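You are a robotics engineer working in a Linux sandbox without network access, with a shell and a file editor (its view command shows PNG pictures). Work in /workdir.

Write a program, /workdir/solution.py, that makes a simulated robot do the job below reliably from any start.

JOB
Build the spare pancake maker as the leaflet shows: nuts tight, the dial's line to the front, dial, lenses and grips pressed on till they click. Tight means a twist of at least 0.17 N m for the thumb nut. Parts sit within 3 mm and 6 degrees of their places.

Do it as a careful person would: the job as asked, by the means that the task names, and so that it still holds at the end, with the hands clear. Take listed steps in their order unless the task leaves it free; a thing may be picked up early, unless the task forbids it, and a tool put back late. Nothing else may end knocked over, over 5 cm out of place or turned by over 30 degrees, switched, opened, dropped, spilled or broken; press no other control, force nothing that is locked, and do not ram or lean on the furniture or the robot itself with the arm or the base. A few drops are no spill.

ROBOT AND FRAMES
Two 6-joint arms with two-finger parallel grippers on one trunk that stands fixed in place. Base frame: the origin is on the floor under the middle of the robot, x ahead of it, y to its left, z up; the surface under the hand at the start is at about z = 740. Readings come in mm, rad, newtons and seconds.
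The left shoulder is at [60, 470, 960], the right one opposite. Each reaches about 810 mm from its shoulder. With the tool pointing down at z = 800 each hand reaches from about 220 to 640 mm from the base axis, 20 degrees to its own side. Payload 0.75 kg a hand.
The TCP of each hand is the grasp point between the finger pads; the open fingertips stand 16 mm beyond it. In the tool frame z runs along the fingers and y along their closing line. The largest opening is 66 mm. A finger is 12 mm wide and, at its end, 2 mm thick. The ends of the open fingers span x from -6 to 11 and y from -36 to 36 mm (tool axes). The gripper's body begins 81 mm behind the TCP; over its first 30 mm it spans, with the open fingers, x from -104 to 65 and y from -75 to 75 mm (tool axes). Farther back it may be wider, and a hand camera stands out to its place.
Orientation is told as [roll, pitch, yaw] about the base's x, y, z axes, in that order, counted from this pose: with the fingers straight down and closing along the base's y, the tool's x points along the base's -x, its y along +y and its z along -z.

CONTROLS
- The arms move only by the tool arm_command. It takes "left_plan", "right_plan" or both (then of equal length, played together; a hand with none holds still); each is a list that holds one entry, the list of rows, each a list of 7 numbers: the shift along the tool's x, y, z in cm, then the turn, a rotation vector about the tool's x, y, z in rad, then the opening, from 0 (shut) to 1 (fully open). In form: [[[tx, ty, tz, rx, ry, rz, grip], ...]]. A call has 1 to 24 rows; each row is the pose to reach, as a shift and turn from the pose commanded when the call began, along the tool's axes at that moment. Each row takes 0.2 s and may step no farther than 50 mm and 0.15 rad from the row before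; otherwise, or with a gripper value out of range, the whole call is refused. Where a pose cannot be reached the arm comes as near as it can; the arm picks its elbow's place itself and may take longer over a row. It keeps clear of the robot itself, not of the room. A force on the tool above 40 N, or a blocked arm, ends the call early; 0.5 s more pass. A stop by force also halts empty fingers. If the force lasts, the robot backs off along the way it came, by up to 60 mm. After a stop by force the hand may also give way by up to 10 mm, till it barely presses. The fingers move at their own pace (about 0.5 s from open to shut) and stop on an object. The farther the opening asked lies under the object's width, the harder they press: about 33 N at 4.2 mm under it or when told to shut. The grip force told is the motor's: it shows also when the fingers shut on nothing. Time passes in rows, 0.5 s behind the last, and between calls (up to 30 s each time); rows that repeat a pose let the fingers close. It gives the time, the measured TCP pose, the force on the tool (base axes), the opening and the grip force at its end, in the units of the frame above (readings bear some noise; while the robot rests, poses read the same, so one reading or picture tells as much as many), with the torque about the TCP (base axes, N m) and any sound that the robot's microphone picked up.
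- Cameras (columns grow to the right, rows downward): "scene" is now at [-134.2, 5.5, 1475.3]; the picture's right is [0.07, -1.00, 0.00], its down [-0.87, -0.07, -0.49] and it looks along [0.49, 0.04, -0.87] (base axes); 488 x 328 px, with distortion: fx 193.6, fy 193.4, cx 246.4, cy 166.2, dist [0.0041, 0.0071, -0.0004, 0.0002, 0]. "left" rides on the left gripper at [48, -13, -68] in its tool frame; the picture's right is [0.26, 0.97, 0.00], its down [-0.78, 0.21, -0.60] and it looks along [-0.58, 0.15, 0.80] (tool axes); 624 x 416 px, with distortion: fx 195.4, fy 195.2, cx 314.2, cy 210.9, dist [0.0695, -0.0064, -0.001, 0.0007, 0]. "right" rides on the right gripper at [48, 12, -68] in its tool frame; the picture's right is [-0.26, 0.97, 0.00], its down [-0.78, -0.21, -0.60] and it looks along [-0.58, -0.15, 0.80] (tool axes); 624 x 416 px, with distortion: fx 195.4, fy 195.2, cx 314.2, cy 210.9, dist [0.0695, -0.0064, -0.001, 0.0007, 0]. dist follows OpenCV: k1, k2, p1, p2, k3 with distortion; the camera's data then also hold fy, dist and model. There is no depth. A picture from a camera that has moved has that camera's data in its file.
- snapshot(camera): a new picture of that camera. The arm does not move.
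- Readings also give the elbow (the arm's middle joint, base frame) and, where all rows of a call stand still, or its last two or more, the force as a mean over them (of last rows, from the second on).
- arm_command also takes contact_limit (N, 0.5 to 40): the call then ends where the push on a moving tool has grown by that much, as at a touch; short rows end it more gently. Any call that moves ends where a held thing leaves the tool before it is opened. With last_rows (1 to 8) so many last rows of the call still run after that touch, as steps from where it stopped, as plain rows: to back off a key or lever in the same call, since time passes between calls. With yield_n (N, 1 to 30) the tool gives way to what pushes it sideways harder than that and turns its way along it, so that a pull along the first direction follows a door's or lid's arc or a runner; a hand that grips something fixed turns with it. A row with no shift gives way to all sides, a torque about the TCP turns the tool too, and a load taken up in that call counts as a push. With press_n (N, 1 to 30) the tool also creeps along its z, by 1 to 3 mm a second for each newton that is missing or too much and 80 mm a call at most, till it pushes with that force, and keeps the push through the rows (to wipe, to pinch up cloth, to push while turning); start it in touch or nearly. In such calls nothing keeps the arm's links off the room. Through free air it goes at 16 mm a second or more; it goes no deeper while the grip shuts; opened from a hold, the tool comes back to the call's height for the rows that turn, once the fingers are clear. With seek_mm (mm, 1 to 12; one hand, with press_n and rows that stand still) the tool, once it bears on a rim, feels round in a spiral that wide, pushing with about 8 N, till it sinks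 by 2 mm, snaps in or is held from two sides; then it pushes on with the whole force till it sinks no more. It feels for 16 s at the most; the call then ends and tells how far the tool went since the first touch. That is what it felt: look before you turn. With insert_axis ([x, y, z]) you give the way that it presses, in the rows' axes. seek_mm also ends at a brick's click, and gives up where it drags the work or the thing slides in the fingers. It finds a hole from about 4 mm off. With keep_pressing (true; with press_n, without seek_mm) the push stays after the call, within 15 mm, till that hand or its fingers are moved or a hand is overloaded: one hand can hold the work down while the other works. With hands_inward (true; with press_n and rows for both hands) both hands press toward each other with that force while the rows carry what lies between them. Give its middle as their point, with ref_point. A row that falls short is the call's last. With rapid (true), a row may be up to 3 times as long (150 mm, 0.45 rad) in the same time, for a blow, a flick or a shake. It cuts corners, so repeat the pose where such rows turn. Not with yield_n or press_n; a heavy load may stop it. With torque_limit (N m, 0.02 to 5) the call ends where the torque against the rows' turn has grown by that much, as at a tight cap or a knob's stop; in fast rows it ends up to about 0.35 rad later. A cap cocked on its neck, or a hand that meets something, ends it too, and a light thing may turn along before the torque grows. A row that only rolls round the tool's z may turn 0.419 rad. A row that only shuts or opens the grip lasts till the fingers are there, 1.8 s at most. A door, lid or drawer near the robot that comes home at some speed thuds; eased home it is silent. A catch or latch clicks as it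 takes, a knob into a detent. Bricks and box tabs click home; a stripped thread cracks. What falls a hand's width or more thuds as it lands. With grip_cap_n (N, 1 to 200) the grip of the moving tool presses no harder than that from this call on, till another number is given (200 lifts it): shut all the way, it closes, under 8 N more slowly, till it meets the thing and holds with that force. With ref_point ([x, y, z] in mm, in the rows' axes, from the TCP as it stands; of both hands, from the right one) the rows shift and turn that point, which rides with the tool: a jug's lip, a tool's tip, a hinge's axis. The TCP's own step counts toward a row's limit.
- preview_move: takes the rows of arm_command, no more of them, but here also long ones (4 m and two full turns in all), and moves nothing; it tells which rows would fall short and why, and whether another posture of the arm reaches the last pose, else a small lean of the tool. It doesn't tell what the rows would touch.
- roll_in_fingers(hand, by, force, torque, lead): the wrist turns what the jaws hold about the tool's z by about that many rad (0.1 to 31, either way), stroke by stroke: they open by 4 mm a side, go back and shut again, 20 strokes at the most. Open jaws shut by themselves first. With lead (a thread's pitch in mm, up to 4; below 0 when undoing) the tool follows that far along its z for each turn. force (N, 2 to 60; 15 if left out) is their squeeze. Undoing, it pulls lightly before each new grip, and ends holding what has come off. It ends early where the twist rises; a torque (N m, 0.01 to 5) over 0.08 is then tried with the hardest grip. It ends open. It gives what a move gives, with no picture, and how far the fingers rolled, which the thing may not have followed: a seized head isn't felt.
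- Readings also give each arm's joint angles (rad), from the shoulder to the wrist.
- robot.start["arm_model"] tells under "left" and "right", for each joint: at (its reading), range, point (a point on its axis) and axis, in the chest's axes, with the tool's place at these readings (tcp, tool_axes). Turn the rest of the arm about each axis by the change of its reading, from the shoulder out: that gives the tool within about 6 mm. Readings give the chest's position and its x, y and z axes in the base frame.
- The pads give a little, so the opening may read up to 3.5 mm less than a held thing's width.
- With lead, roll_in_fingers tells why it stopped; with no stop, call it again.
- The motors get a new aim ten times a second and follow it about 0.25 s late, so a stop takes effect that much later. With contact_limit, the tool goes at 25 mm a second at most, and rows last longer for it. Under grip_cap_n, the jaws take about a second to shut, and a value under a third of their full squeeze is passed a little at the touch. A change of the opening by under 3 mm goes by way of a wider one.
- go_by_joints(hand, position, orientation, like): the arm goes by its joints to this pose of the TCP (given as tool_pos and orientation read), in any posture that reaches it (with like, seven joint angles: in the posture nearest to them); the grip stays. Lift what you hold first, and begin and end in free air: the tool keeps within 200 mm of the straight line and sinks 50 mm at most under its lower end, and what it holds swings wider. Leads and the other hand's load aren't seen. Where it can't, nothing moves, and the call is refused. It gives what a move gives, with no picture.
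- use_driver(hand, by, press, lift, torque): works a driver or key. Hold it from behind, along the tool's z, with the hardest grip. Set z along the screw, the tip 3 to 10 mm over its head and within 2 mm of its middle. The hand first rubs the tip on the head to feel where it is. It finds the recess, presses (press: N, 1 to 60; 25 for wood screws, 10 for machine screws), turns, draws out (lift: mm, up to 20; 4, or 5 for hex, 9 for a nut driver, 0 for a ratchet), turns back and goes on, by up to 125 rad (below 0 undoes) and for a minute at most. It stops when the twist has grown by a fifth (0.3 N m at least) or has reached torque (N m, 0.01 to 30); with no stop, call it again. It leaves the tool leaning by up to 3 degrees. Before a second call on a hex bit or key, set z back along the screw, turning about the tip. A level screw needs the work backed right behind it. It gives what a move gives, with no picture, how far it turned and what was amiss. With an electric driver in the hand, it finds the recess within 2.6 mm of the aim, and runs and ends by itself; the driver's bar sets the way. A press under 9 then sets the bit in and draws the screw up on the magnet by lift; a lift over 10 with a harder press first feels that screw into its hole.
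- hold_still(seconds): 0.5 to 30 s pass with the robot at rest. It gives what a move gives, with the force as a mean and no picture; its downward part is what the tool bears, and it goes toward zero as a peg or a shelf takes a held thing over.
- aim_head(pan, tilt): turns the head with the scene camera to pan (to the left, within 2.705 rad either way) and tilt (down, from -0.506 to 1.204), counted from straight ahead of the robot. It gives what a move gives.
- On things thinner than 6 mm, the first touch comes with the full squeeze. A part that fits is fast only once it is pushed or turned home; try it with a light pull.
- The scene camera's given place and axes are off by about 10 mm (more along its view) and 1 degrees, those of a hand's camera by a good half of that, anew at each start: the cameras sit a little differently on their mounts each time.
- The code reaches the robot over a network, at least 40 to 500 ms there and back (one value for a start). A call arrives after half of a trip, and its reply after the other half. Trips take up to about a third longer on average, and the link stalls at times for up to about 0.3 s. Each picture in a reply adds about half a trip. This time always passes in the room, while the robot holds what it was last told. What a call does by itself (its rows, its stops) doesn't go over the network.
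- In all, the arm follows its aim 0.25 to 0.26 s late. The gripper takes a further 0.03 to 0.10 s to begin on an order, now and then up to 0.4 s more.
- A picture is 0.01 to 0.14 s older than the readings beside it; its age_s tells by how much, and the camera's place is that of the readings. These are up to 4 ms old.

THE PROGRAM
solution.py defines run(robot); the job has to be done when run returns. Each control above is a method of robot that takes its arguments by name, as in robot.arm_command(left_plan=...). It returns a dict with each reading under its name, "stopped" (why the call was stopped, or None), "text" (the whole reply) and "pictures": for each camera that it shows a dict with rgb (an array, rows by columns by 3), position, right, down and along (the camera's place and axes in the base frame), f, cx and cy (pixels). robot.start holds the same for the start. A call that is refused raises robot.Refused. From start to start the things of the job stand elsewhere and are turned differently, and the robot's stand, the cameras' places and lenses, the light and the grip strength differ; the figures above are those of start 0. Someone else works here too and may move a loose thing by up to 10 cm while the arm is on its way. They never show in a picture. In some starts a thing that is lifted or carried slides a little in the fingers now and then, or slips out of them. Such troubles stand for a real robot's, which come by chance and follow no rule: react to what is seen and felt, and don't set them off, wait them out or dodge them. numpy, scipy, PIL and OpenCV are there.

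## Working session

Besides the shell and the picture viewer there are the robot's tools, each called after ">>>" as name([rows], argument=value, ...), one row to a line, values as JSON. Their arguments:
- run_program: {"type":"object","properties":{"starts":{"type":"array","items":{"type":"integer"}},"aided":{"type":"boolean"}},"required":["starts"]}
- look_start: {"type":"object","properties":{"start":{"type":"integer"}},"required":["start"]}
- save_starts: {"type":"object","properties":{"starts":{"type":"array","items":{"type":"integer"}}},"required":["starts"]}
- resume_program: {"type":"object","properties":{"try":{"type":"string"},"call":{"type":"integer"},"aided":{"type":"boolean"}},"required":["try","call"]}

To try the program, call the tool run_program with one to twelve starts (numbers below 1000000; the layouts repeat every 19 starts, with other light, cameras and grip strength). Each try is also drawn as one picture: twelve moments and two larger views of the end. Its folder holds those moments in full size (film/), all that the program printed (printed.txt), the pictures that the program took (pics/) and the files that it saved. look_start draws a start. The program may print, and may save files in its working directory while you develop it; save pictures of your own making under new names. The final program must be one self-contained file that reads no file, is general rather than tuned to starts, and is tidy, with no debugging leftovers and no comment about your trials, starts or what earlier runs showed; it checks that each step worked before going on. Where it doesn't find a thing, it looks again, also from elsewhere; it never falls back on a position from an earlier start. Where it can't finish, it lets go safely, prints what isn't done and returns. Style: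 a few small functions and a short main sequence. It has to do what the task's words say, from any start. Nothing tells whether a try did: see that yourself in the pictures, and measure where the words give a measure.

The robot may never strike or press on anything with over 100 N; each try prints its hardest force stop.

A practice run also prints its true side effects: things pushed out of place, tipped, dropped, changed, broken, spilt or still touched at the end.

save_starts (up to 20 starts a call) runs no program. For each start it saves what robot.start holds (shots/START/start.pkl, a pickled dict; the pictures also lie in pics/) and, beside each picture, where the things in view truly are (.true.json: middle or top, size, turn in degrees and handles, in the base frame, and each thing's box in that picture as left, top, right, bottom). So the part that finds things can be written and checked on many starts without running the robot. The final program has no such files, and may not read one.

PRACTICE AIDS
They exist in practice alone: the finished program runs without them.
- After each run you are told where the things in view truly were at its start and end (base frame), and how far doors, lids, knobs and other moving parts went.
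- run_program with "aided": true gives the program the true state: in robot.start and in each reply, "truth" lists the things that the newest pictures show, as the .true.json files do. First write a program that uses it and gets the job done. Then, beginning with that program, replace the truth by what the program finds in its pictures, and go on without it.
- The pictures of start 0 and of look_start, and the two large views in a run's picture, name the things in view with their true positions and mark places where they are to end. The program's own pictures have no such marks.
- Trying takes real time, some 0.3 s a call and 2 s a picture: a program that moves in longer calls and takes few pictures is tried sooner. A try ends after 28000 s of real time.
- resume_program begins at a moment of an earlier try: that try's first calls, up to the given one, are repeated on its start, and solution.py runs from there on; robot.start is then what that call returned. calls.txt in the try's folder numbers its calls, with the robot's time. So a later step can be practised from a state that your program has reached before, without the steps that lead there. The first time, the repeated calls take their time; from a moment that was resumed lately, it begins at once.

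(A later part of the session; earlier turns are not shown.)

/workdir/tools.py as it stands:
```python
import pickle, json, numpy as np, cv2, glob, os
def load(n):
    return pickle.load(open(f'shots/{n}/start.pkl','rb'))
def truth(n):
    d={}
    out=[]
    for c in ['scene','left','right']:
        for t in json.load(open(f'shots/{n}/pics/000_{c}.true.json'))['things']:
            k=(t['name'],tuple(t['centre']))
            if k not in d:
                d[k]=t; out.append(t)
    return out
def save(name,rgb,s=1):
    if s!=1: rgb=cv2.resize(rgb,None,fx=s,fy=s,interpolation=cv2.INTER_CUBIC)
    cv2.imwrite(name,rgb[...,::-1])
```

View /workdir/v/m0.png

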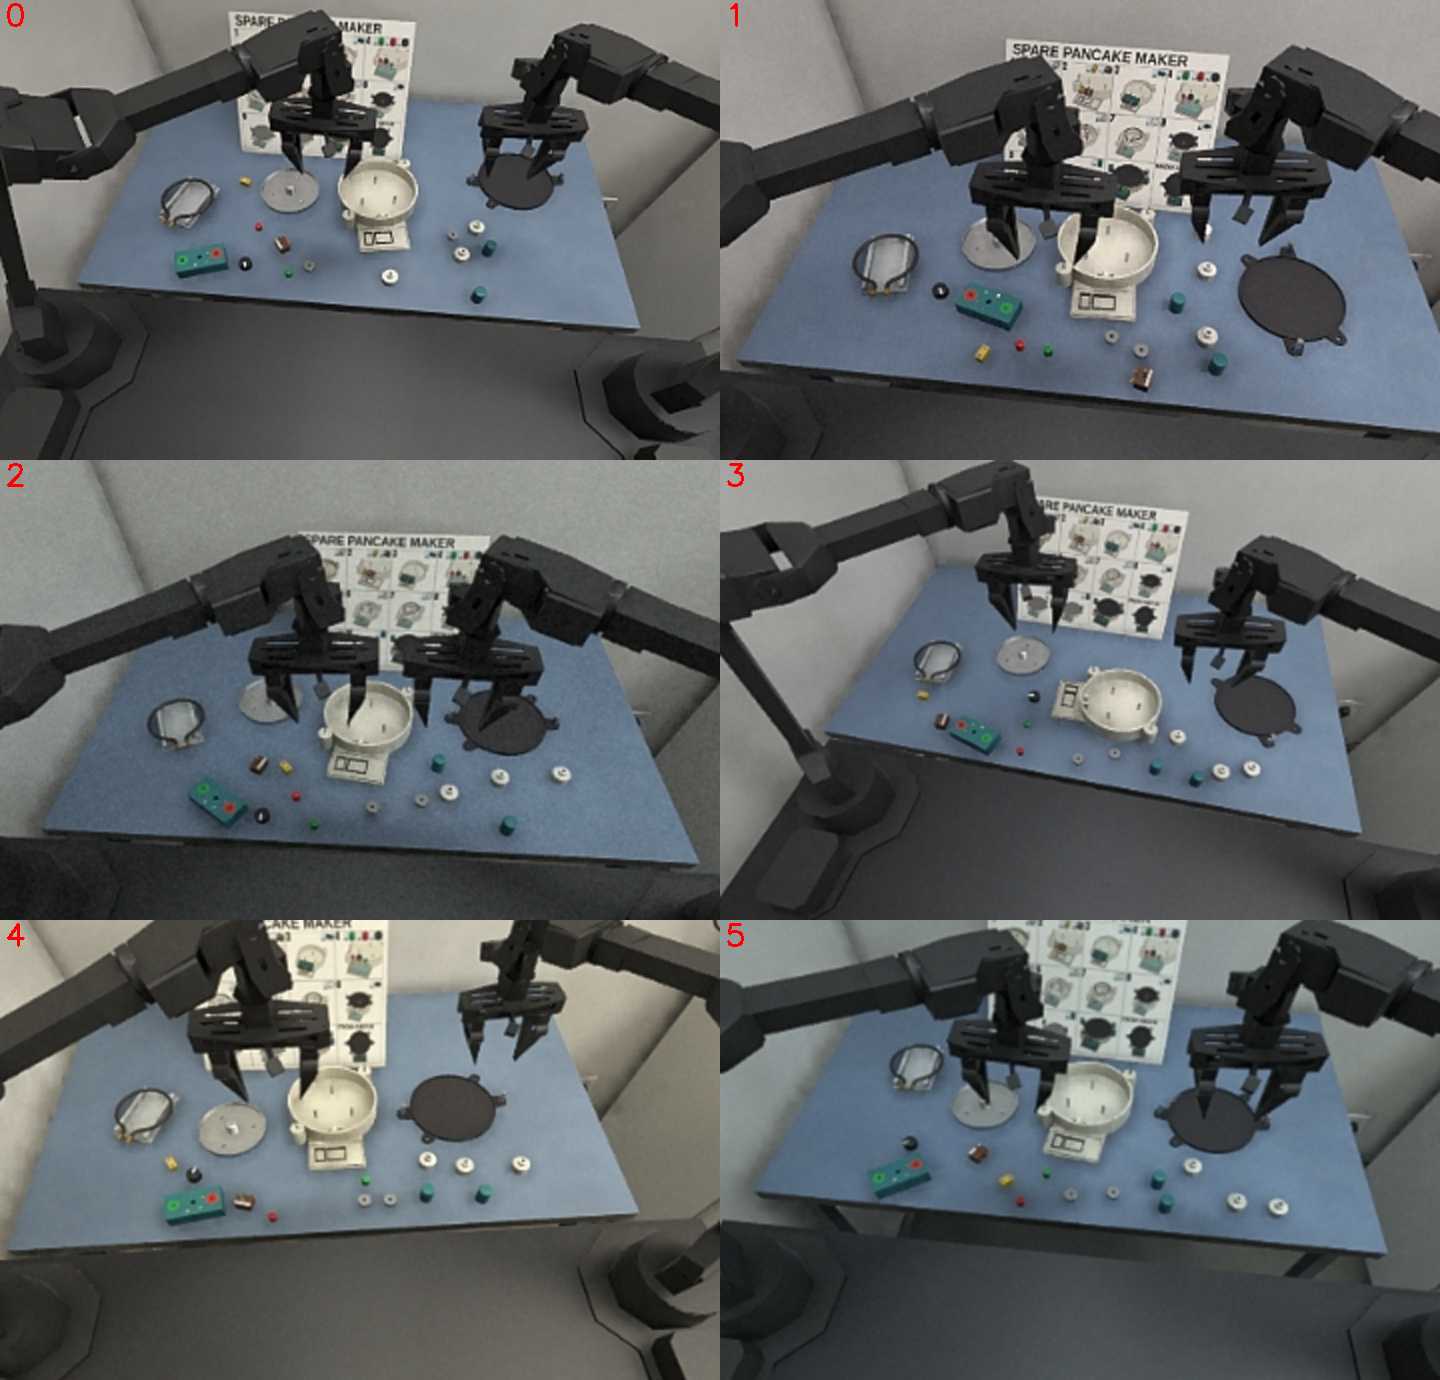

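View /workdir/v/m1.png

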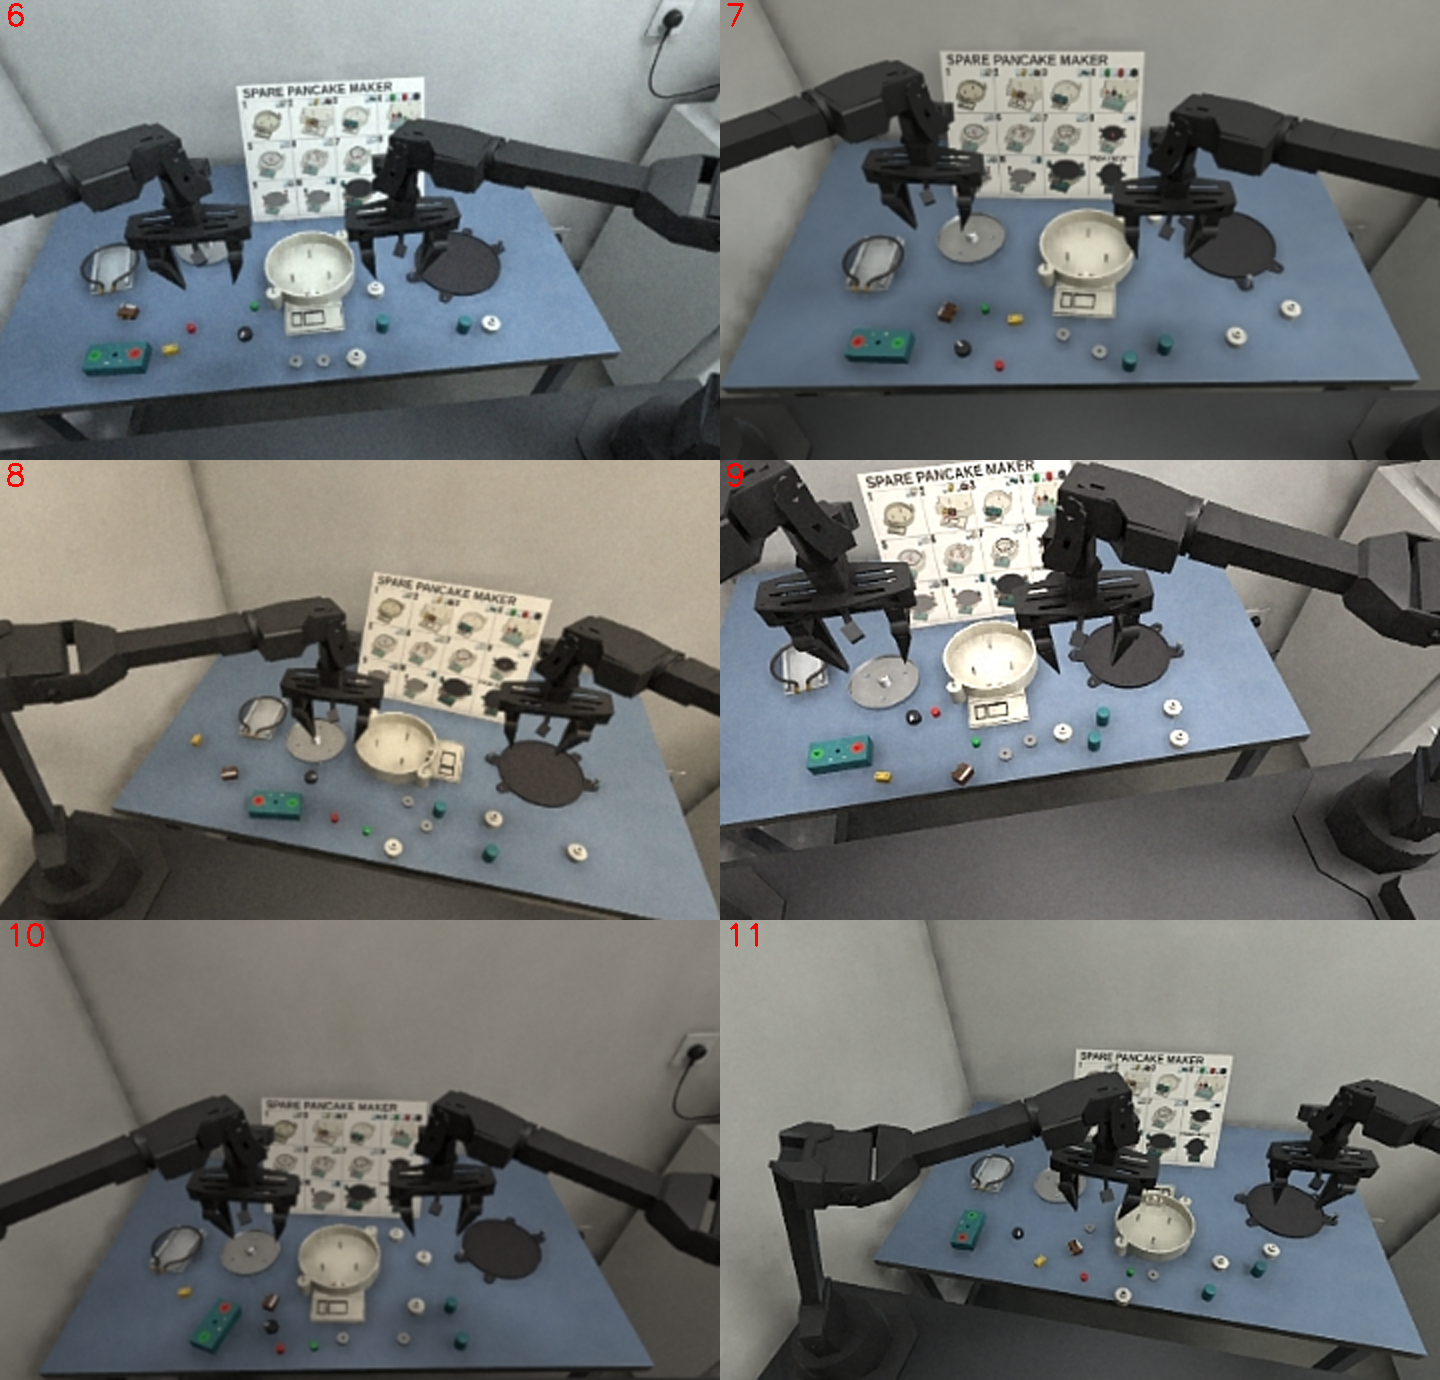

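View /workdir/v/m2.png

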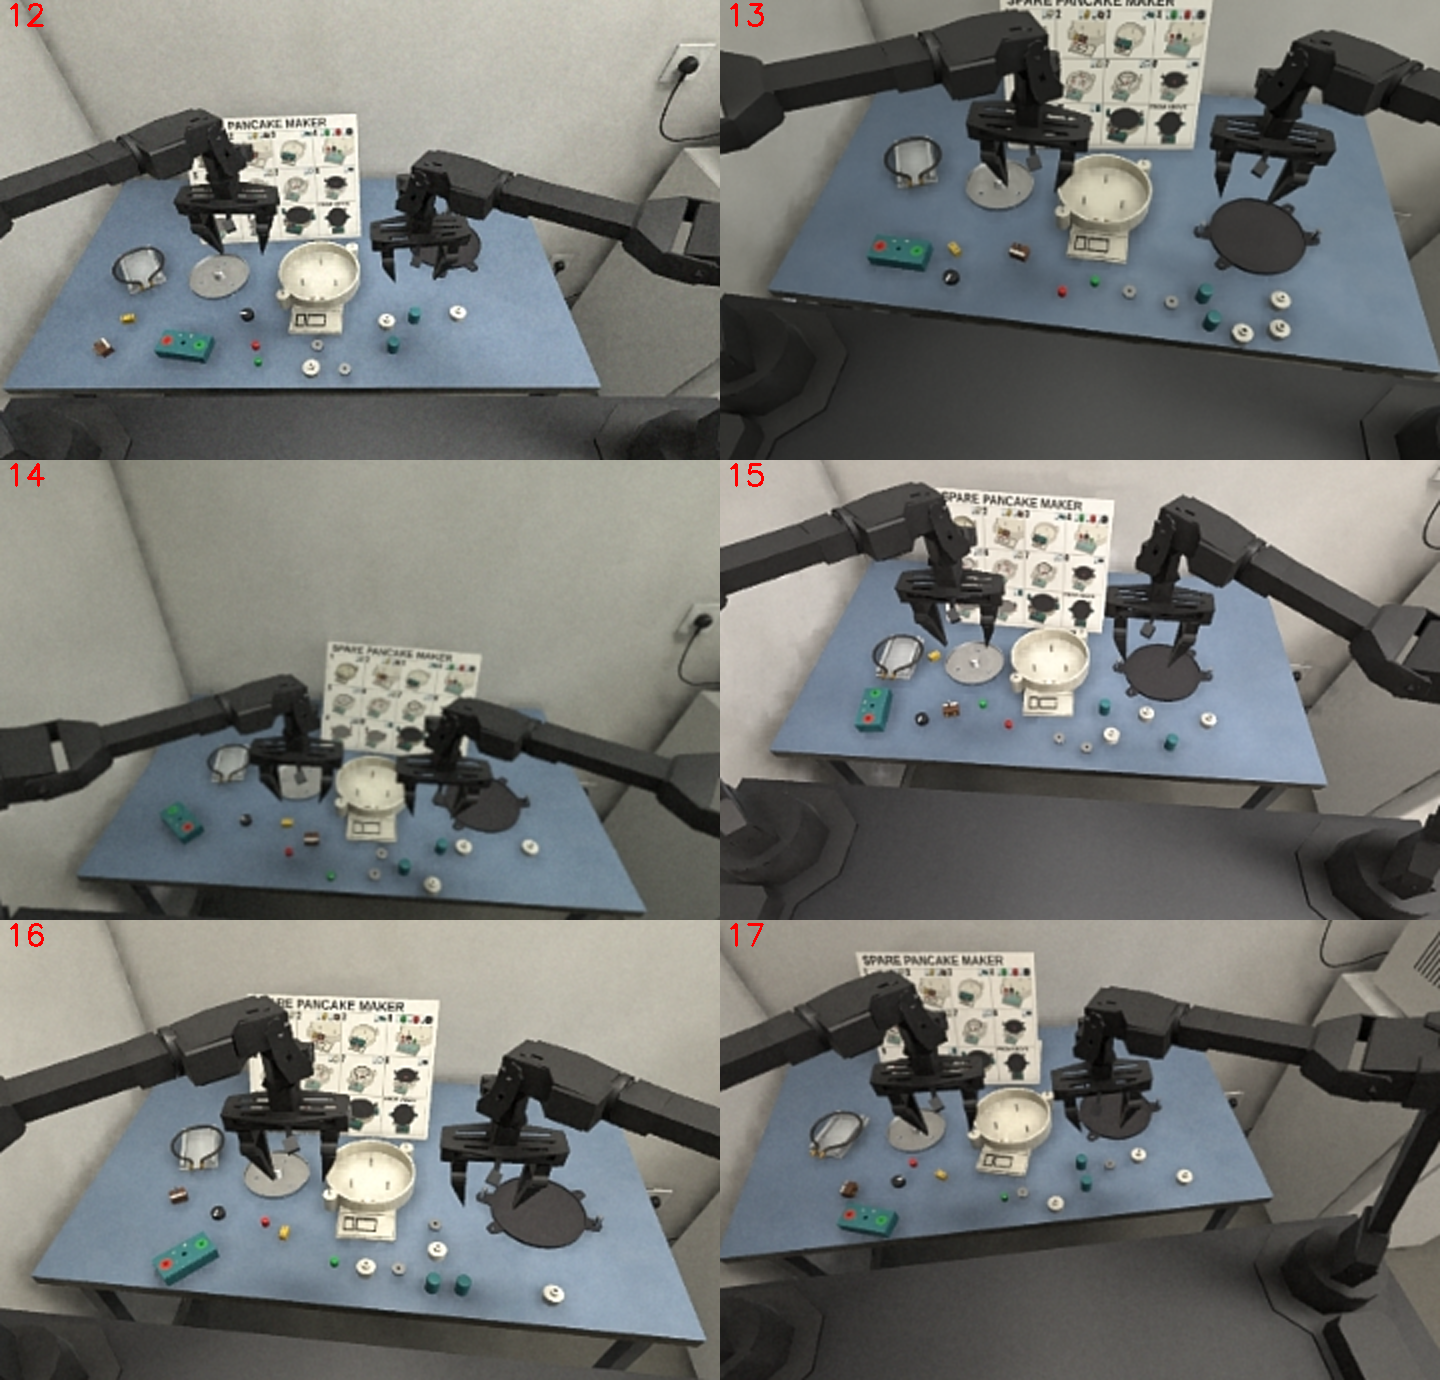

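```bash
cd /workdir
cat > base0.py <<'E'
import numpy as np, time, pickle
from scipy.spatial.transform import Rotation as Rot
R0=np.diag([-1.,1,-1])
def rpy2R(o): return Rot.from_euler('xyz',o).as_matrix()@R0
def R2rpy(R): return Rot.from_matrix(R@R0).as_euler('xyz')
class Arm:
    def __init__(s,robot,h):
        s.r=robot; s.h=h; s.last=robot.start
        s.p=np.array(s.last[h+'_tool_pos']); s.R=rpy2R(s.last[h+'_orientation']); s.g=1.0
    def meas(s): return np.array(s.last[s.h+'_tool_pos']), rpy2R(s.last[s.h+'_orientation'])
    def move(s,p,R=None,g=None,step=30,rstep=0.14,hold=0,**kw):
        p=np.array(p,float); R=s.R if R is None else R
        if g is not None: s.g=g
        while True:
            d=s.R.T@(p-s.p); w=Rot.from_matrix(s.R.T@R).as_rotvec()
            n=max(1,int(np.ceil(max(np.linalg.norm(d)/step,np.linalg.norm(w)/rstep))))
            m=min(n,24-hold)
            rows=[[*(d*k/n/10),*(w*k/n),s.g] for k in range(1,m+1)]
            rows+= [rows[-1]]*hold
            s.last=s.r.arm_command(**{s.h+'_plan':[[list(map(float,r)) for r in rows]]},**kw)
            s.p=s.p+s.R@d*m/n; s.R=s.R@Rot.from_rotvec(w*m/n).as_matrix()
            if m==n or s.last['stopped']: return s.last
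E
cat base0.py > solution.py; cat >> solution.py <<'E'
import os
def run(robot):
    print(os.getcwd(), os.cpu_count())
    L=Arm(robot,'left'); Rr=Arm(robot,'right')
    r=Rr.move([350,-350,1000],rpy2R([0,0,0])); print(r['text']); print(r.keys(), r['pictures'].keys())
    r=robot.aim_head(pan=0,tilt=0.8); print(r['text'], r['pictures'].keys())
    for p,pit in [([480,100,1000],-0.6),([560,180,1030],-0.9),([560,20,1030],-0.9),([580,180,950],-0.9),([580,20,950],-0.9),([560,180,900],-0.6),([560,20,900],-0.6)]:
        r=L.move(p,rpy2R([0,pit,0]),hold=2); print(p,pit,r['text'])
        r=robot.snapshot(camera='left'); print(r['text'],r.keys())
E
```

```text
(no output)
```

>>> run_program(starts=[0], aided=true)

```text
start 0: the program ran to its end; ended at 18 s after 16 calls; force stops 0; side effects: none; picture: runs/003_start0/film.png
truly, at the start (base frame, mm): pancake maker housing middle [508.0, -20.0, 769.0], turned -80.0 degrees; thermostat middle [377.0, 190.0, 760.0], turned -145.0 degrees; heat fuse middle [557.0, 317.0, 748.0], turned -18.0 degrees; control cover middle [313.0, 360.0, 758.0], turned 109.0 degrees; heat shield middle [543.0, 201.0, 752.0], turned -102.0 degrees; insulator middle [464.0, -252.0, 753.0], turned 27.0 degrees; insulator middle [383.0, -213.0, 753.0], turned 105.0 degrees; insulator middle [309.0, -55.0, 753.0], turned 167.0 degrees; heating element middle [467.0, 440.0, 764.0], turned -107.0 degrees; hot plate middle [634.0, -365.0, 755.0], turned 96.0 degrees; heat dial middle [318.0, 266.0, 748.0], turned -73.0 degrees; red lens middle [422.0, 257.0, 748.0], turned -8.0 degrees; green lens middle [303.0, 167.0, 748.0], turned -110.0 degrees; thumb nut middle [322.0, 124.0, 747.0], turned 114.0 degrees;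 handle grip middle [404.0, -276.0, 757.0], turned -100.0 degrees; thumb nut middle [438.0, -196.0, 747.0], turned -64.0 degrees
truly, at the end (base frame, mm): pancake maker housing middle [508.0, -20.0, 769.0], turned -80.0 degrees; thermostat middle [377.0, 190.0, 760.0], turned -145.0 degrees; heat fuse middle [557.0, 317.0, 748.0], turned -18.0 degrees; control cover middle [313.0, 360.0, 758.0], turned 109.0 degrees; heat shield middle [543.0, 201.0, 752.0], turned -102.0 degrees; insulator middle [464.0, -252.0, 753.0], turned 27.0 degrees; insulator middle [383.0, -213.0, 753.0], turned 105.0 degrees; insulator middle [309.0, -55.0, 753.0], turned 167.0 degrees; hot plate middle [634.0, -365.0, 755.0], turned 96.0 degrees; heat dial middle [318.0, 266.0, 748.0], turned -73.0 degrees; thumb nut middle [322.0, 124.0, 747.0], turned 114.0 degrees; handle grip middle [404.0, -276.0, 757.0], turned -100.0 degrees; thumb nut middle [438.0, -196.0, 747.0], turned -64.0 degrees; handle grip middle [280.0, -243.0, 757.0], turned -63.0 degrees; leaflet middle [767.0, 142.0, 873.0], turned -89.0 degrees
pos: [349.2, -349.1, 998.3]
right_orientation: [0.004, 0.002, -0.002]
right_ft_force: [3.8, 2.6, 0.5]
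right_mean force: [3.34, 1.98, 0.53]
right_wrist_torque: [-0.04, 0.01, -0.08]
right_opening: 65.9
right_grip_force: 0.0
right_joint angles: [0.393, -0.126, 0.0, 1.923, 0.005, 1.347, 0.393]
right_elbow: [80.0, -461.8, 1264.9]
left joints allow a turn about the tool's z of: [4.189, -1.92]
chest position: [-0.0, 0.2, 960.0]
chest axes: [[1.0, 0.0, 0.0], [0.0, 1.0, 0.0], [0.0, 0.0, 1.0]]
head pan, tilt: [-0.002, 0.799]
taken dict_keys(['stopped', 'text', 'taken', 'truth', 'pictures'])
[560, 180, 900] -0.6 t: 15.7
left_tool_pos: [558.5, 178.3, 890.4]
left_orientation: [0.005, -0.585, 0.005]
left_ft_force: [7.4, -6.8, -1.6]
left_mean force: [7.23, -5.76, -1.99]
left_wrist_torque: [0.08, 0.01, 0.08]
left_opening: 65.9
left_grip_force: 0.1
left_joint angles: [0.648, 0.572, 0.0, 1.419, -0.525, 0.74, 0.97]
left_elbow: [230.0, 342.0, 1180.0]
right_tool_pos: [349.1, -349.2, 998.3]
right_orientation: [0.004, 0.002, -0.002]
right_ft_force: [3.1, 2.0, -0.2]
right_mean force: [2.68, 1.97, -0.09]
right_wrist_torque: [-0.07, 0.03, -0.05]
right_opening: 65.9
right_grip_force: 0.1
right_joint angles: [0.393, -0.127, 0.0, 1.923, 0.005, 1.347, 0.393]
right_elbow: [80.0, -461.8, 1264.9]
left joints allow a turn about the tool's z of: [4.014, -2.094]
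chest position: [-0.0, 0.2, 960.0]
chest axes: [[1.0, 0.0, 0.0], [0.0, 1.0, 0.0], [0.0, 0.0, 1.0]]
head pan, tilt: [-0.002, 0.799]
taken dict_keys(['stopped', 'text', 'taken', 'truth', 'pictures'])
[560, 20, 900] -0.6 t: 18.1
left_tool_pos: [560.0, 20.1, 899.7]
left_orientation: [0.001, -0.595, 0.005]
left_ft_force: [-7.2, 9.0, -0.5]
left_mean force: [-6.56, 7.68, 0.06]
left_wrist_torque: [-0.06, -0.05, 0.05]
left_opening: 65.9
left_grip_force: 0.0
left_joint angles: [0.86, 1.127, 0.0, 0.342, -0.463, 1.292, 0.909]
left_elbow: [253.2, 245.0, 1034.9]
right_tool_pos: [349.0, -349.3, 998.3]
right_orientation: [0.004, 0.002, -0.002]
right_ft_force: [2.6, 0.9, 0.6]
right_mean force: [2.77, 1.77, 0.45]
right_wrist_torque: [0.0, 0.0, -0.05]
right_opening: 65.9
right_grip_force: 0.0
right_joint angles: [0.393, -0.127, 0.0, 1.923, 0.005, 1.347, 0.393]
right_elbow: [79.1, -462.0, 1264.9]
left joints allow a turn about the tool's z of: [3.84, -2.094]
chest position: [-0.0, 0.2, 960.0]
chest axes: [[1.0, 0.0, 0.0], [0.0, 1.0, 0.0], [0.0, 0.0, 1.0]]
head pan, tilt: [-0.002, 0.799]
taken dict_keys(['stopped', 'text', 'taken', 'truth', 'pictures'])
```

```bash
cd /workdir/runs/003_start0; ls -R . | head -80; head -c 3500 printed.txt; cat calls.txt | cut -c1-200
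```

```text
.:
calls.txt
film
film.png
pics
printed.txt
solution.py

./film:
00_0s.png
01_0s.png
02_7s.png
03_7s.png
04_7s.png
05_7s.png
06_13s.png
07_13s.png
08_13s.png
09_13s.png
10_18s.png
11_18s.png

./pics:
000_left.json
000_left.png
000_right.json
000_right.png
000_scene.json
000_scene.png
004_left.json
004_left.png
007_left.json
007_left.png
009_left.json
009_left.png
011_left.json
011_left.png
014_left.json
014_left.png
016_left.json
016_left.png
018_left.json
018_left.png
/workdir/runs/003_start0 2
t: 1.6
left_tool_pos: [343.9, 81.6, 1018.0]
left_orientation: [0.023, 0.014, -0.003]
left_ft_force: [-3.3, 5.7, -2.7]
left_wrist_torque: [-0.09, -0.01, -0.05]
left_opening: 65.9
left_grip_force: 0.1
left_joint angles: [0.941, 0.461, 0.0, 1.058, -0.002, 1.649, 0.937]
left_elbow: [170.0, 318.9, 1202.0]
right_tool_pos: [350.4, -348.2, 998.9]
right_orientation: [0.004, 0.002, -0.002]
right_ft_force: [5.0, 2.7, 1.0]
right_wrist_torque: [-0.05, 0.02, -0.07]
right_opening: 65.9
right_grip_force: 0.1
right_joint angles: [0.394, -0.122, 0.0, 1.916, 0.003, 1.349, 0.394]
right_elbow: [81.1, -461.0, 1265.1]
right joints allow a turn about the tool's z of: [2.618, -3.316]
chest position: [-0.0, 0.2, 960.0]
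chest axes: [[1.0, 0.0, 0.0], [0.0, 1.0, 0.0], [0.0, 0.0, 1.0]]
head pan, tilt: [0.075, 1.063]
dict_keys(['stopped', 'text', 't', 'left_tool_pos', 'left_orientation', 'left_ft_force', 'left_wrist_torque', 'left_opening', 'left_grip_force', 'left_joint angles', 'left_elbow', 'right_tool_pos', 'right_orientation', 'right_ft_force', 'right_wrist_torque', 'right_opening', 'right_grip_force', 'right_joint angles', 'right_elbow', "right joints allow a turn about the tool's z of", 'chest position', 'chest axes', 'head pan, tilt', 'truth', 'pictures']) dict_keys([])
t: 2.8
left_tool_pos: [343.9, 81.5, 1018.1]
left_orientation: [0.023, 0.014, -0.003]
left_ft_force: [-3.6, 4.2, -1.3]
left_wrist_torque: [-0.08, -0.02, 0.01]
left_opening: 65.9
left_grip_force: 0.0
left_joint angles: [0.941, 0.461, 0.0, 1.058, -0.002, 1.649, 0.937]
left_elbow: [170.0, 318.9, 1202.0]
right_tool_pos: [349.9, -348.4, 998.6]
right_orientation: [0.004, 0.002, 0.0]
right_ft_force: [5.9, 3.4, 1.1]
right_wrist_torque: [-0.07, 0.06, -0.08]
right_opening: 65.9
right_grip_force: 0.1
right_joint angles: [0.394, -0.124, 0.0, 1.92, 0.003, 1.347, 0.393]
right_elbow: [80.0, -461.8, 1264.9]
chest position: [-0.0, 0.2, 960.0]
chest axes: [[1.0, 0.0, 0.0], [0.0, 1.0, 0.0], [0.0, 0.0, 1.0]]
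head pan, tilt: [-0.002, 0.799] dict_keys([])
[480, 100, 1000] -0.6 t: 4.8
left_tool_pos: [479.5, 96.5, 1000.8]
left_orientation: [-0.003, -0.595, 0.0]
left_ft_force: [3.0, -4.8, 1.7]
left_mean force: [3.44, -4.3, 1.54]
left_wrist_torque: [0.05, 0.09, 0.03]
left_opening: 65.9
left_grip_force: 0.0
left_joint angles: [0.881, 0.456, 0.0, 1.239, -0.504, 1.094, 1.033]
left_elbow: [178.0, 326.8, 1202.9]
right_tool_pos: [349.7, -348.6, 998.5]
right_orientation: [0.004, 0.002, 0.0]
right_ft_force: [4.4, 2.9, 1.1]
right_mean force: [4.72, 3.07, 1.44]
right_wrist_torque: [-0.05, 0.08, -0.04]
right_opening: 65.9
right_grip_force: 0.0
right_joint angles: [0.394, -0.124, 0.0, 1.92, 0.003, 1.347, 0.393]
right_elbow: [80.0, -461.8, 1264.9]
left joints allow a turn about the tool's z of: [4.014, -1.92]
chest position: [-0.0, 0.2, 960.0]
chest axes: [[1.0, 0.0, 0.0], [0.0, 1.0, 0.0], [0.0, 0.0, 1.0]]
head pan, tilt: [-0.002, 0.799]
taken dict_keys(['stopped', 'text', 'taken', 'truth', 'pictures'])
[560, 180, 1030] -0.9 t: 6.6
left_tool_pos: [561.0, 178.5, 1020.7]
left_orientation: [-0.002, -0.879, 0.005]
left_ft_force: [7.1, -6.1, -0.7]
left_mean force: [7.5, -6.05, 0.62]
left_wrist_torque: [0.03, 0.06, 0.05]
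left_opening: 65.9
left_grip_force: 0.0
left_joint angles: [0.7, 0.363, 0.0, 1.449, -0.803, 0.761, 1.138]
left_elbow: [184.0, 366.1, 1219.0]
right_tool_pos: [349.6, -348.7, 998.4]
right_orientation: [0.004, 0.002, -0.002]
right_ft_force: [5.8, 2.3, 0.8]
right_mean force: [4.76, 2.38, 0.82]
right1 1.6 s arm_command
2 2.8 s aim_head
3 4.8 s arm_command
4 4.8 s snapshot
5 6.6 s arm_command
6 6.7 s snapshot
7 8.9 s arm_command
8 8.9 s snapshot
9 11.2 s arm_command
10 11.2 s snapshot
11 13.4 s arm_command
12 13.5 s snapshot
13 15.7 s arm_command
14 15.7 s snapshot
15 18.1 s arm_command
16 18.2 s snapshot
```

View /workdir/runs/003_start0/film.png

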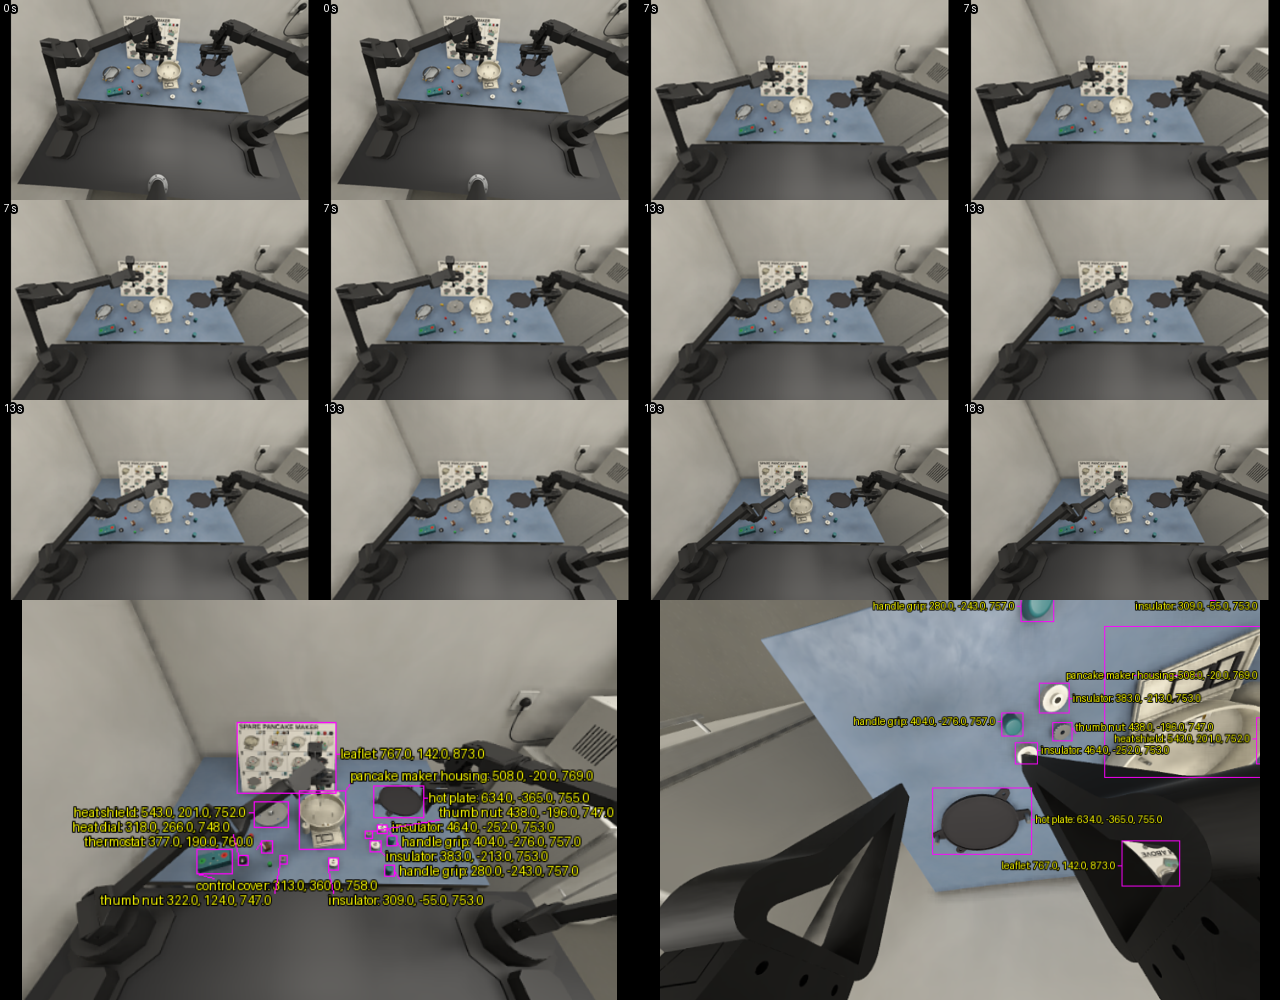

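```bash
cd /workdir; python3 -c "
import cv2,numpy as np
ims=[cv2.imread(f'runs/003_start0/pics/{n:03d}_left.png')[::-1,::-1] for n in (7,9,11,14,16,18)]
cv2.imwrite('v/a.png',np.vstack([np.hstack(ims[i*2:i*2+2]) for i in range(3)]))
"; cat runs/003_start0/pics/007_left.json
```

```text
{"position": [477.8, 166.5, 1028.0], "right": [-0.1634, 0.9664, -0.1983], "down": [0.0332, 0.2063, 0.9779], "along": [0.986, 0.1532, -0.0657], "f": 195.4, "cx": 314.2, "cy": 210.9, "fy": 195.2, "dist": [0.0695, -0.0064, -0.001, 0.0007, 0], "model": "radial", "age_s": 0.093}
```

View /workdir/v/a.png

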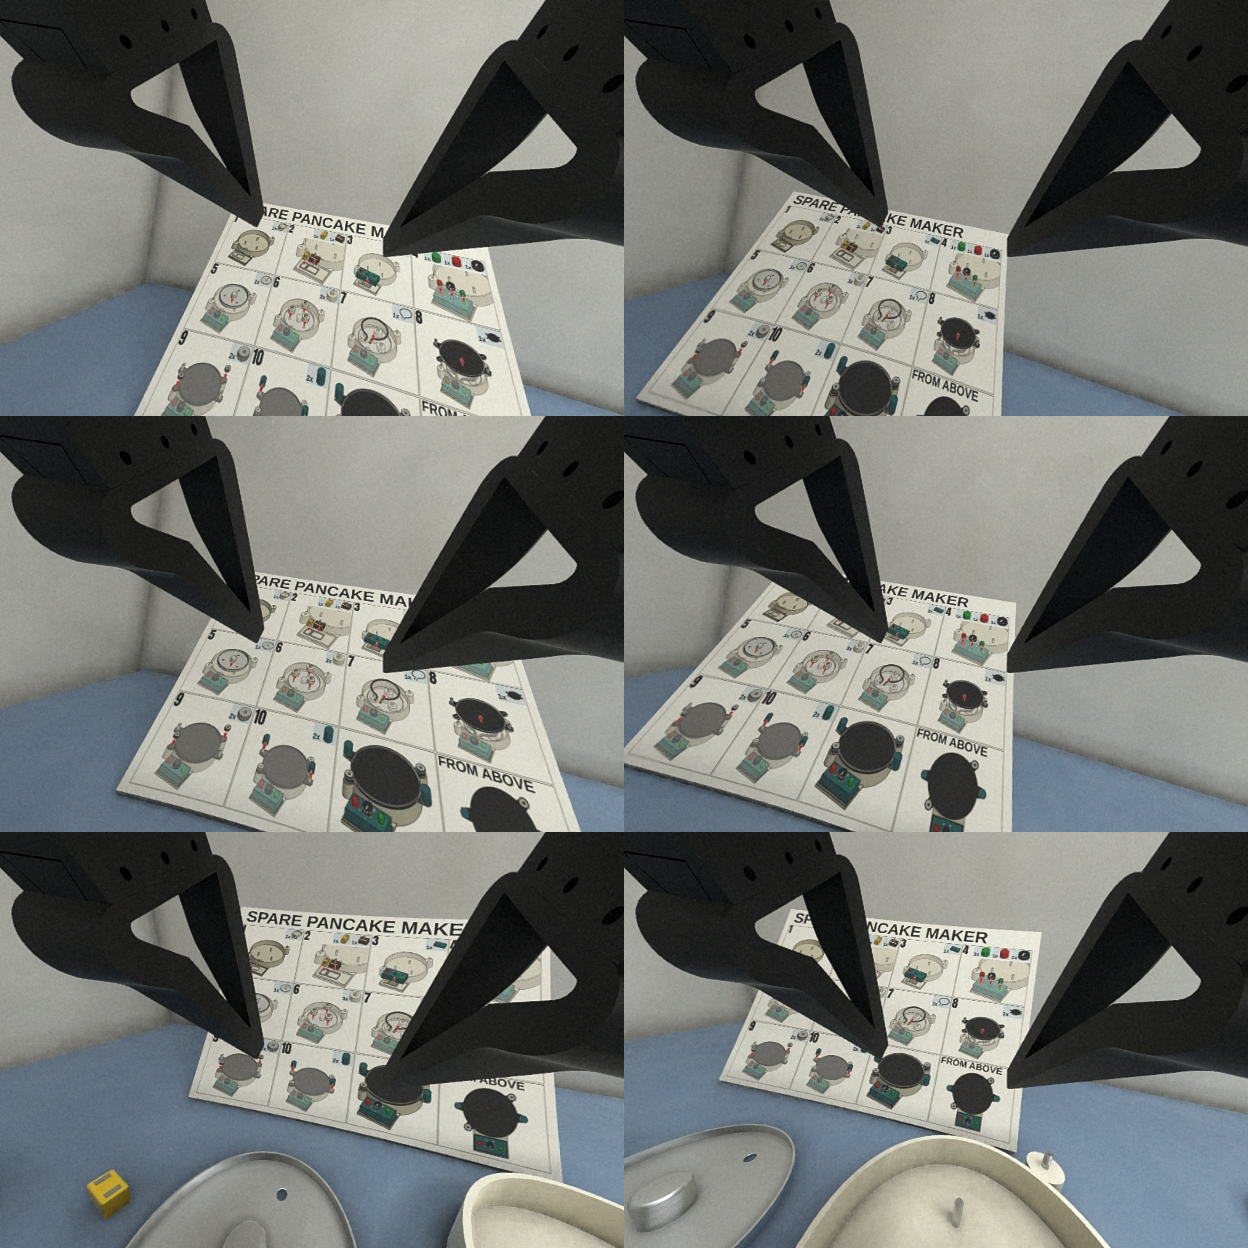

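```bash
cd /workdir; cat base0.py > solution.py; cat >> solution.py <<'E'
LOG=[]
def run(robot):
    L=Arm(robot,'left'); Rr=Arm(robot,'right')
    def snap(a,tag):
        r=robot.snapshot(camera=a.h); LOG.append(dict(tag=tag,h=a.h,read={k:v for k,v in a.last.items() if k!='pictures'},pic=r['pictures'][a.h],truth=r['truth'],cmd=(a.p.copy(),a.R.copy())))
    Rr.move([350,-400,1000],rpy2R([0,0,0]))
    L.move([560,200,1000],rpy2R([0,-0.6,0]))
    for z,x in [(985,715),(905,700),(830,690)]:
        for y in ([265,175,85,0] if z!=905 else [0,85,175,265]):
            L.move([x,y,z],rpy2R([0,-0.6,0]),hold=1); snap(L,f'leaf')
    L.move([600,200,950],rpy2R([0,0,0]))
    print([t for t in LOG[-1]['truth']['things'] if t['name']=='leaflet'] if isinstance(LOG[-1]['truth'],dict) else LOG[-1]['truth'])
    def around(a,tag,c,z,back,yaws):
        for yw in yaws:
            R=rpy2R([0,0,yw]); p=np.array([c[0]+back*np.cos(yw),c[1]+back*np.sin(yw),z])
            if np.linalg.norm(p[:2]-a.p[:2])>60:
                a.move([*a.p[:2],max(a.p[2],850)]); a.move([*p[:2],max(z,850)])
            a.move(p,R,hold=1); snap(a,tag)
    LY=[-2.5,-1.25,0,1.25]
    around(L,'fuse',[557,317],790,10,LY)
    around(L,'shield',[543,201],815,20,LY[::-1])
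    around(L,'element',[467,440],820,20,LY)
    around(L,'cover',[313,360],810,10,LY[::-1])
    around(L,'dial',[318,266],805,15,LY)
    around(L,'red',[422,257],800,15,LY[::-1])
    around(L,'thermo',[377,190],812,10,LY)
    around(L,'nut',[322,124],790,10,LY[::-1])
    around(L,'panel',[415,-30],835,20,LY)
    around(L,'housing',[530,-15],850,20,LY[::-1])
    L.move([400,350,1000],rpy2R([0,0,0]))
    RY=[2.5,1.25,0,-1.25]
    around(Rr,'housing',[530,-15],900,20,RY)
    around(Rr,'insul',[309,-55],800,10,RY[::-1])
    around(Rr,'grip',[280,-243],805,10,RY)
    around(Rr,'plate',[634,-365],880,20,RY[::-1])
    for tag,c in [('ear1',[645,-470]),('ear2',[623,-260]),('lug',[555,-300])]:
        around(Rr,tag,c,810,10,RY)
    Rr.move([400,-350,1000],rpy2R([0,0,0]))
    pickle.dump(LOG,open('log.pkl','wb'))
E
```

```text
(no output)
```

>>> run_program(starts=[0], aided=true)

```text
start 0: the program ran to its end; ended at 217 s after 199 calls; force stops 1, the hardest at 40 N; side effects: none; picture: runs/004_start0/film.png
truly, at the start (base frame, mm): pancake maker housing middle [508.0, -20.0, 769.0], turned -80.0 degrees; thermostat middle [377.0, 190.0, 760.0], turned -145.0 degrees; heat fuse middle [557.0, 317.0, 748.0], turned -18.0 degrees; control cover middle [313.0, 360.0, 758.0], turned 109.0 degrees; heat shield middle [543.0, 201.0, 752.0], turned -102.0 degrees; insulator middle [464.0, -252.0, 753.0], turned 27.0 degrees; insulator middle [383.0, -213.0, 753.0], turned 105.0 degrees; insulator middle [309.0, -55.0, 753.0], turned 167.0 degrees; heating element middle [467.0, 440.0, 764.0], turned -107.0 degrees; hot plate middle [634.0, -365.0, 755.0], turned 96.0 degrees; heat dial middle [318.0, 266.0, 748.0], turned -73.0 degrees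; red lens middle [422.0, 257.0, 748.0], turned -8.0 degrees; green lens middle [303.0, 167.0, 748.0], turned -110.0 degrees; thumb nut middle [322.0, 124.0, 747.0], turned 114.0 degrees; handle grip middle [404.0, -276.0, 757.0], turned -100.0 degrees; thumb nut middle [438.0, -196.0, 747.0], turned -64.0 degrees
truly, at the end (base frame, mm): pancake maker housing middle [508.0, -20.0, 769.0], turned -80.0 degrees; thermostat middle [377.0, 190.0, 760.0], turned -145.0 degrees; heat fuse middle [557.0, 317.0, 748.0], turned -18.0 degrees; control cover middle [313.0, 360.0, 758.0], turned 109.0 degrees; heat shield middle [543.0, 201.0, 752.0], turned -102.0 degrees; insulator middle [464.0, -252.0, 753.0], turned 27.0 degrees; insulator middle [383.0, -213.0, 753.0], turned 105.0 degrees; insulator middle [309.0, -55.0, 753.0], turned 167.0 degrees; heating element middle [467.0, 440.0, 764.0], turned -107.0 degrees; hot plate middle [634.0, -365.0, 755.0], turned 96.0 degrees; heat dial middle [318.0, 266.0, 748.0], turned -73.0 degrees; red lens middle [422.0, 257.0, 748.0], turned -8.0 degrees; green lens middle [303.0, 167.0, 748.0], turned -110.0 degrees; thumb nut middle [322.0, 124.0, 747.0], turned 114.0 degrees; handle grip middle [404.0, -276.0, 757.0], turned -100.0 degrees; thumb nut middle [438.0, -196.0, 747.0], turned -64.0 degrees
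[{'name': 'pancake maker housing', 'centre': [508.0, -20.0, 769.0], 'size': [191.0, 254.0, 58.0], 'yaw': -80.0, 'tilt': 0, 'foot_top_z': [740.0, 798.0]}, {'name': 'thermostat', 'centre': [377.0, 190.0, 760.0], 'size': [34.0, 31.0, 40.0], 'yaw': -145.0, 'tilt': 0, 'foot_top_z': [740.0, 780.0]}, {'name': 'heat fuse', 'centre': [557.0, 317.0, 748.0], 'size': [14.0, 26.0, 16.0], 'yaw': -18.0, 'tilt': 0, 'foot_top_z': [740.0, 756.0]}, {'name': 'control cover', 'centre': [313.0, 360.0, 758.0], 'size': [106.0, 54.0, 36.0], 'yaw': 109.0, 'tilt': 0, 'foot_top_z': [740.0, 776.0]}, {'name': 'heat shield', 'centre': [543.0, 201.0, 752.0], 'size': [144.0, 144.0, 25.0], 'yaw': -102.0, 'tilt': 0, 'foot_top_z': [740.0, 765.0]}, {'name': 'insulator', 'centre': [464.0, -252.0, 753.0], 'size': [34.0, 34.0, 27.0], 'yaw': 27.0, 'tilt': 0, 'foot_top_z': [740.0, 767.0]}, {'name': 'insulator', 'centre': [383.0, -213.0, 753.0], 'size': [34.0, 34.0, 27.0], 'yaw': 105.0, 'tilt': 0, 'foot_top_z': [740.0, 767.0]}, {'name': 'insulator', 'centre': [309.0, -55.0, 753.0], 'size': [34.0, 34.0, 27.0], 'yaw': 167.0, 'tilt': 0, 'foot_top_z': [740.0, 767.0]}, {'name': 'heating element', 'centre': [467.0, 440.0, 764.0], 'size': [124.0, 149.0, 8.0], 'yaw': -107.0, 'tilt': 0, 'foot_top_z': [760.0, 768.0]}, {'name': 'hot plate', 'centre': [634.0, -365.0, 755.0], 'size': [252.0, 190.0, 31.0], 'yaw': 96.0, 'tilt': 0, 'foot_top_z': [740.0, 771.0]}, {'name': 'heat dial', 'centre': [318.0, 266.0, 748.0], 'size': [28.0, 28.0, 16.0], 'yaw': -73.0, 'tilt': 0, 'foot_top_z': [740.0, 756.0]}, {'name': 'thumb nut', 'centre': [322.0, 124.0, 747.0], 'size': [24.0, 24.0, 15.0], 'yaw': 114.0, 'tilt': 0, 'foot_top_z': [740.0, 755.0]}, {'name': 'handle grip', 'centre': [404.0, -276.0, 757.0], 'size': [26.0, 26.0, 34.0], 'yaw': -100.0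, 'tilt': 0, 'foot_top_z': [740.0, 774.0]}, {'name': 'thumb nut', 'centre': [438.0, -196.0, 747.0], 'size': [24.0, 24.0, 15.0], 'yaw': -64.0, 'tilt': 0, 'foot_top_z': [740.0, 755.0]}, {'name': 'handle grip', 'centre': [280.0, -243.0, 757.0], 'size': [26.0, 26.0, 34.0], 'yaw': -63.0, 'tilt': 0, 'foot_top_z': [740.0, 774.0]}, {'name': 'leaflet', 'centre': [767.0, 142.0, 873.0], 'size': [420.0, 193.0, 265.0], 'yaw': -89.0, 'tilt': 0, 'foot_top_z': [740.0, 1005.0]}]
```

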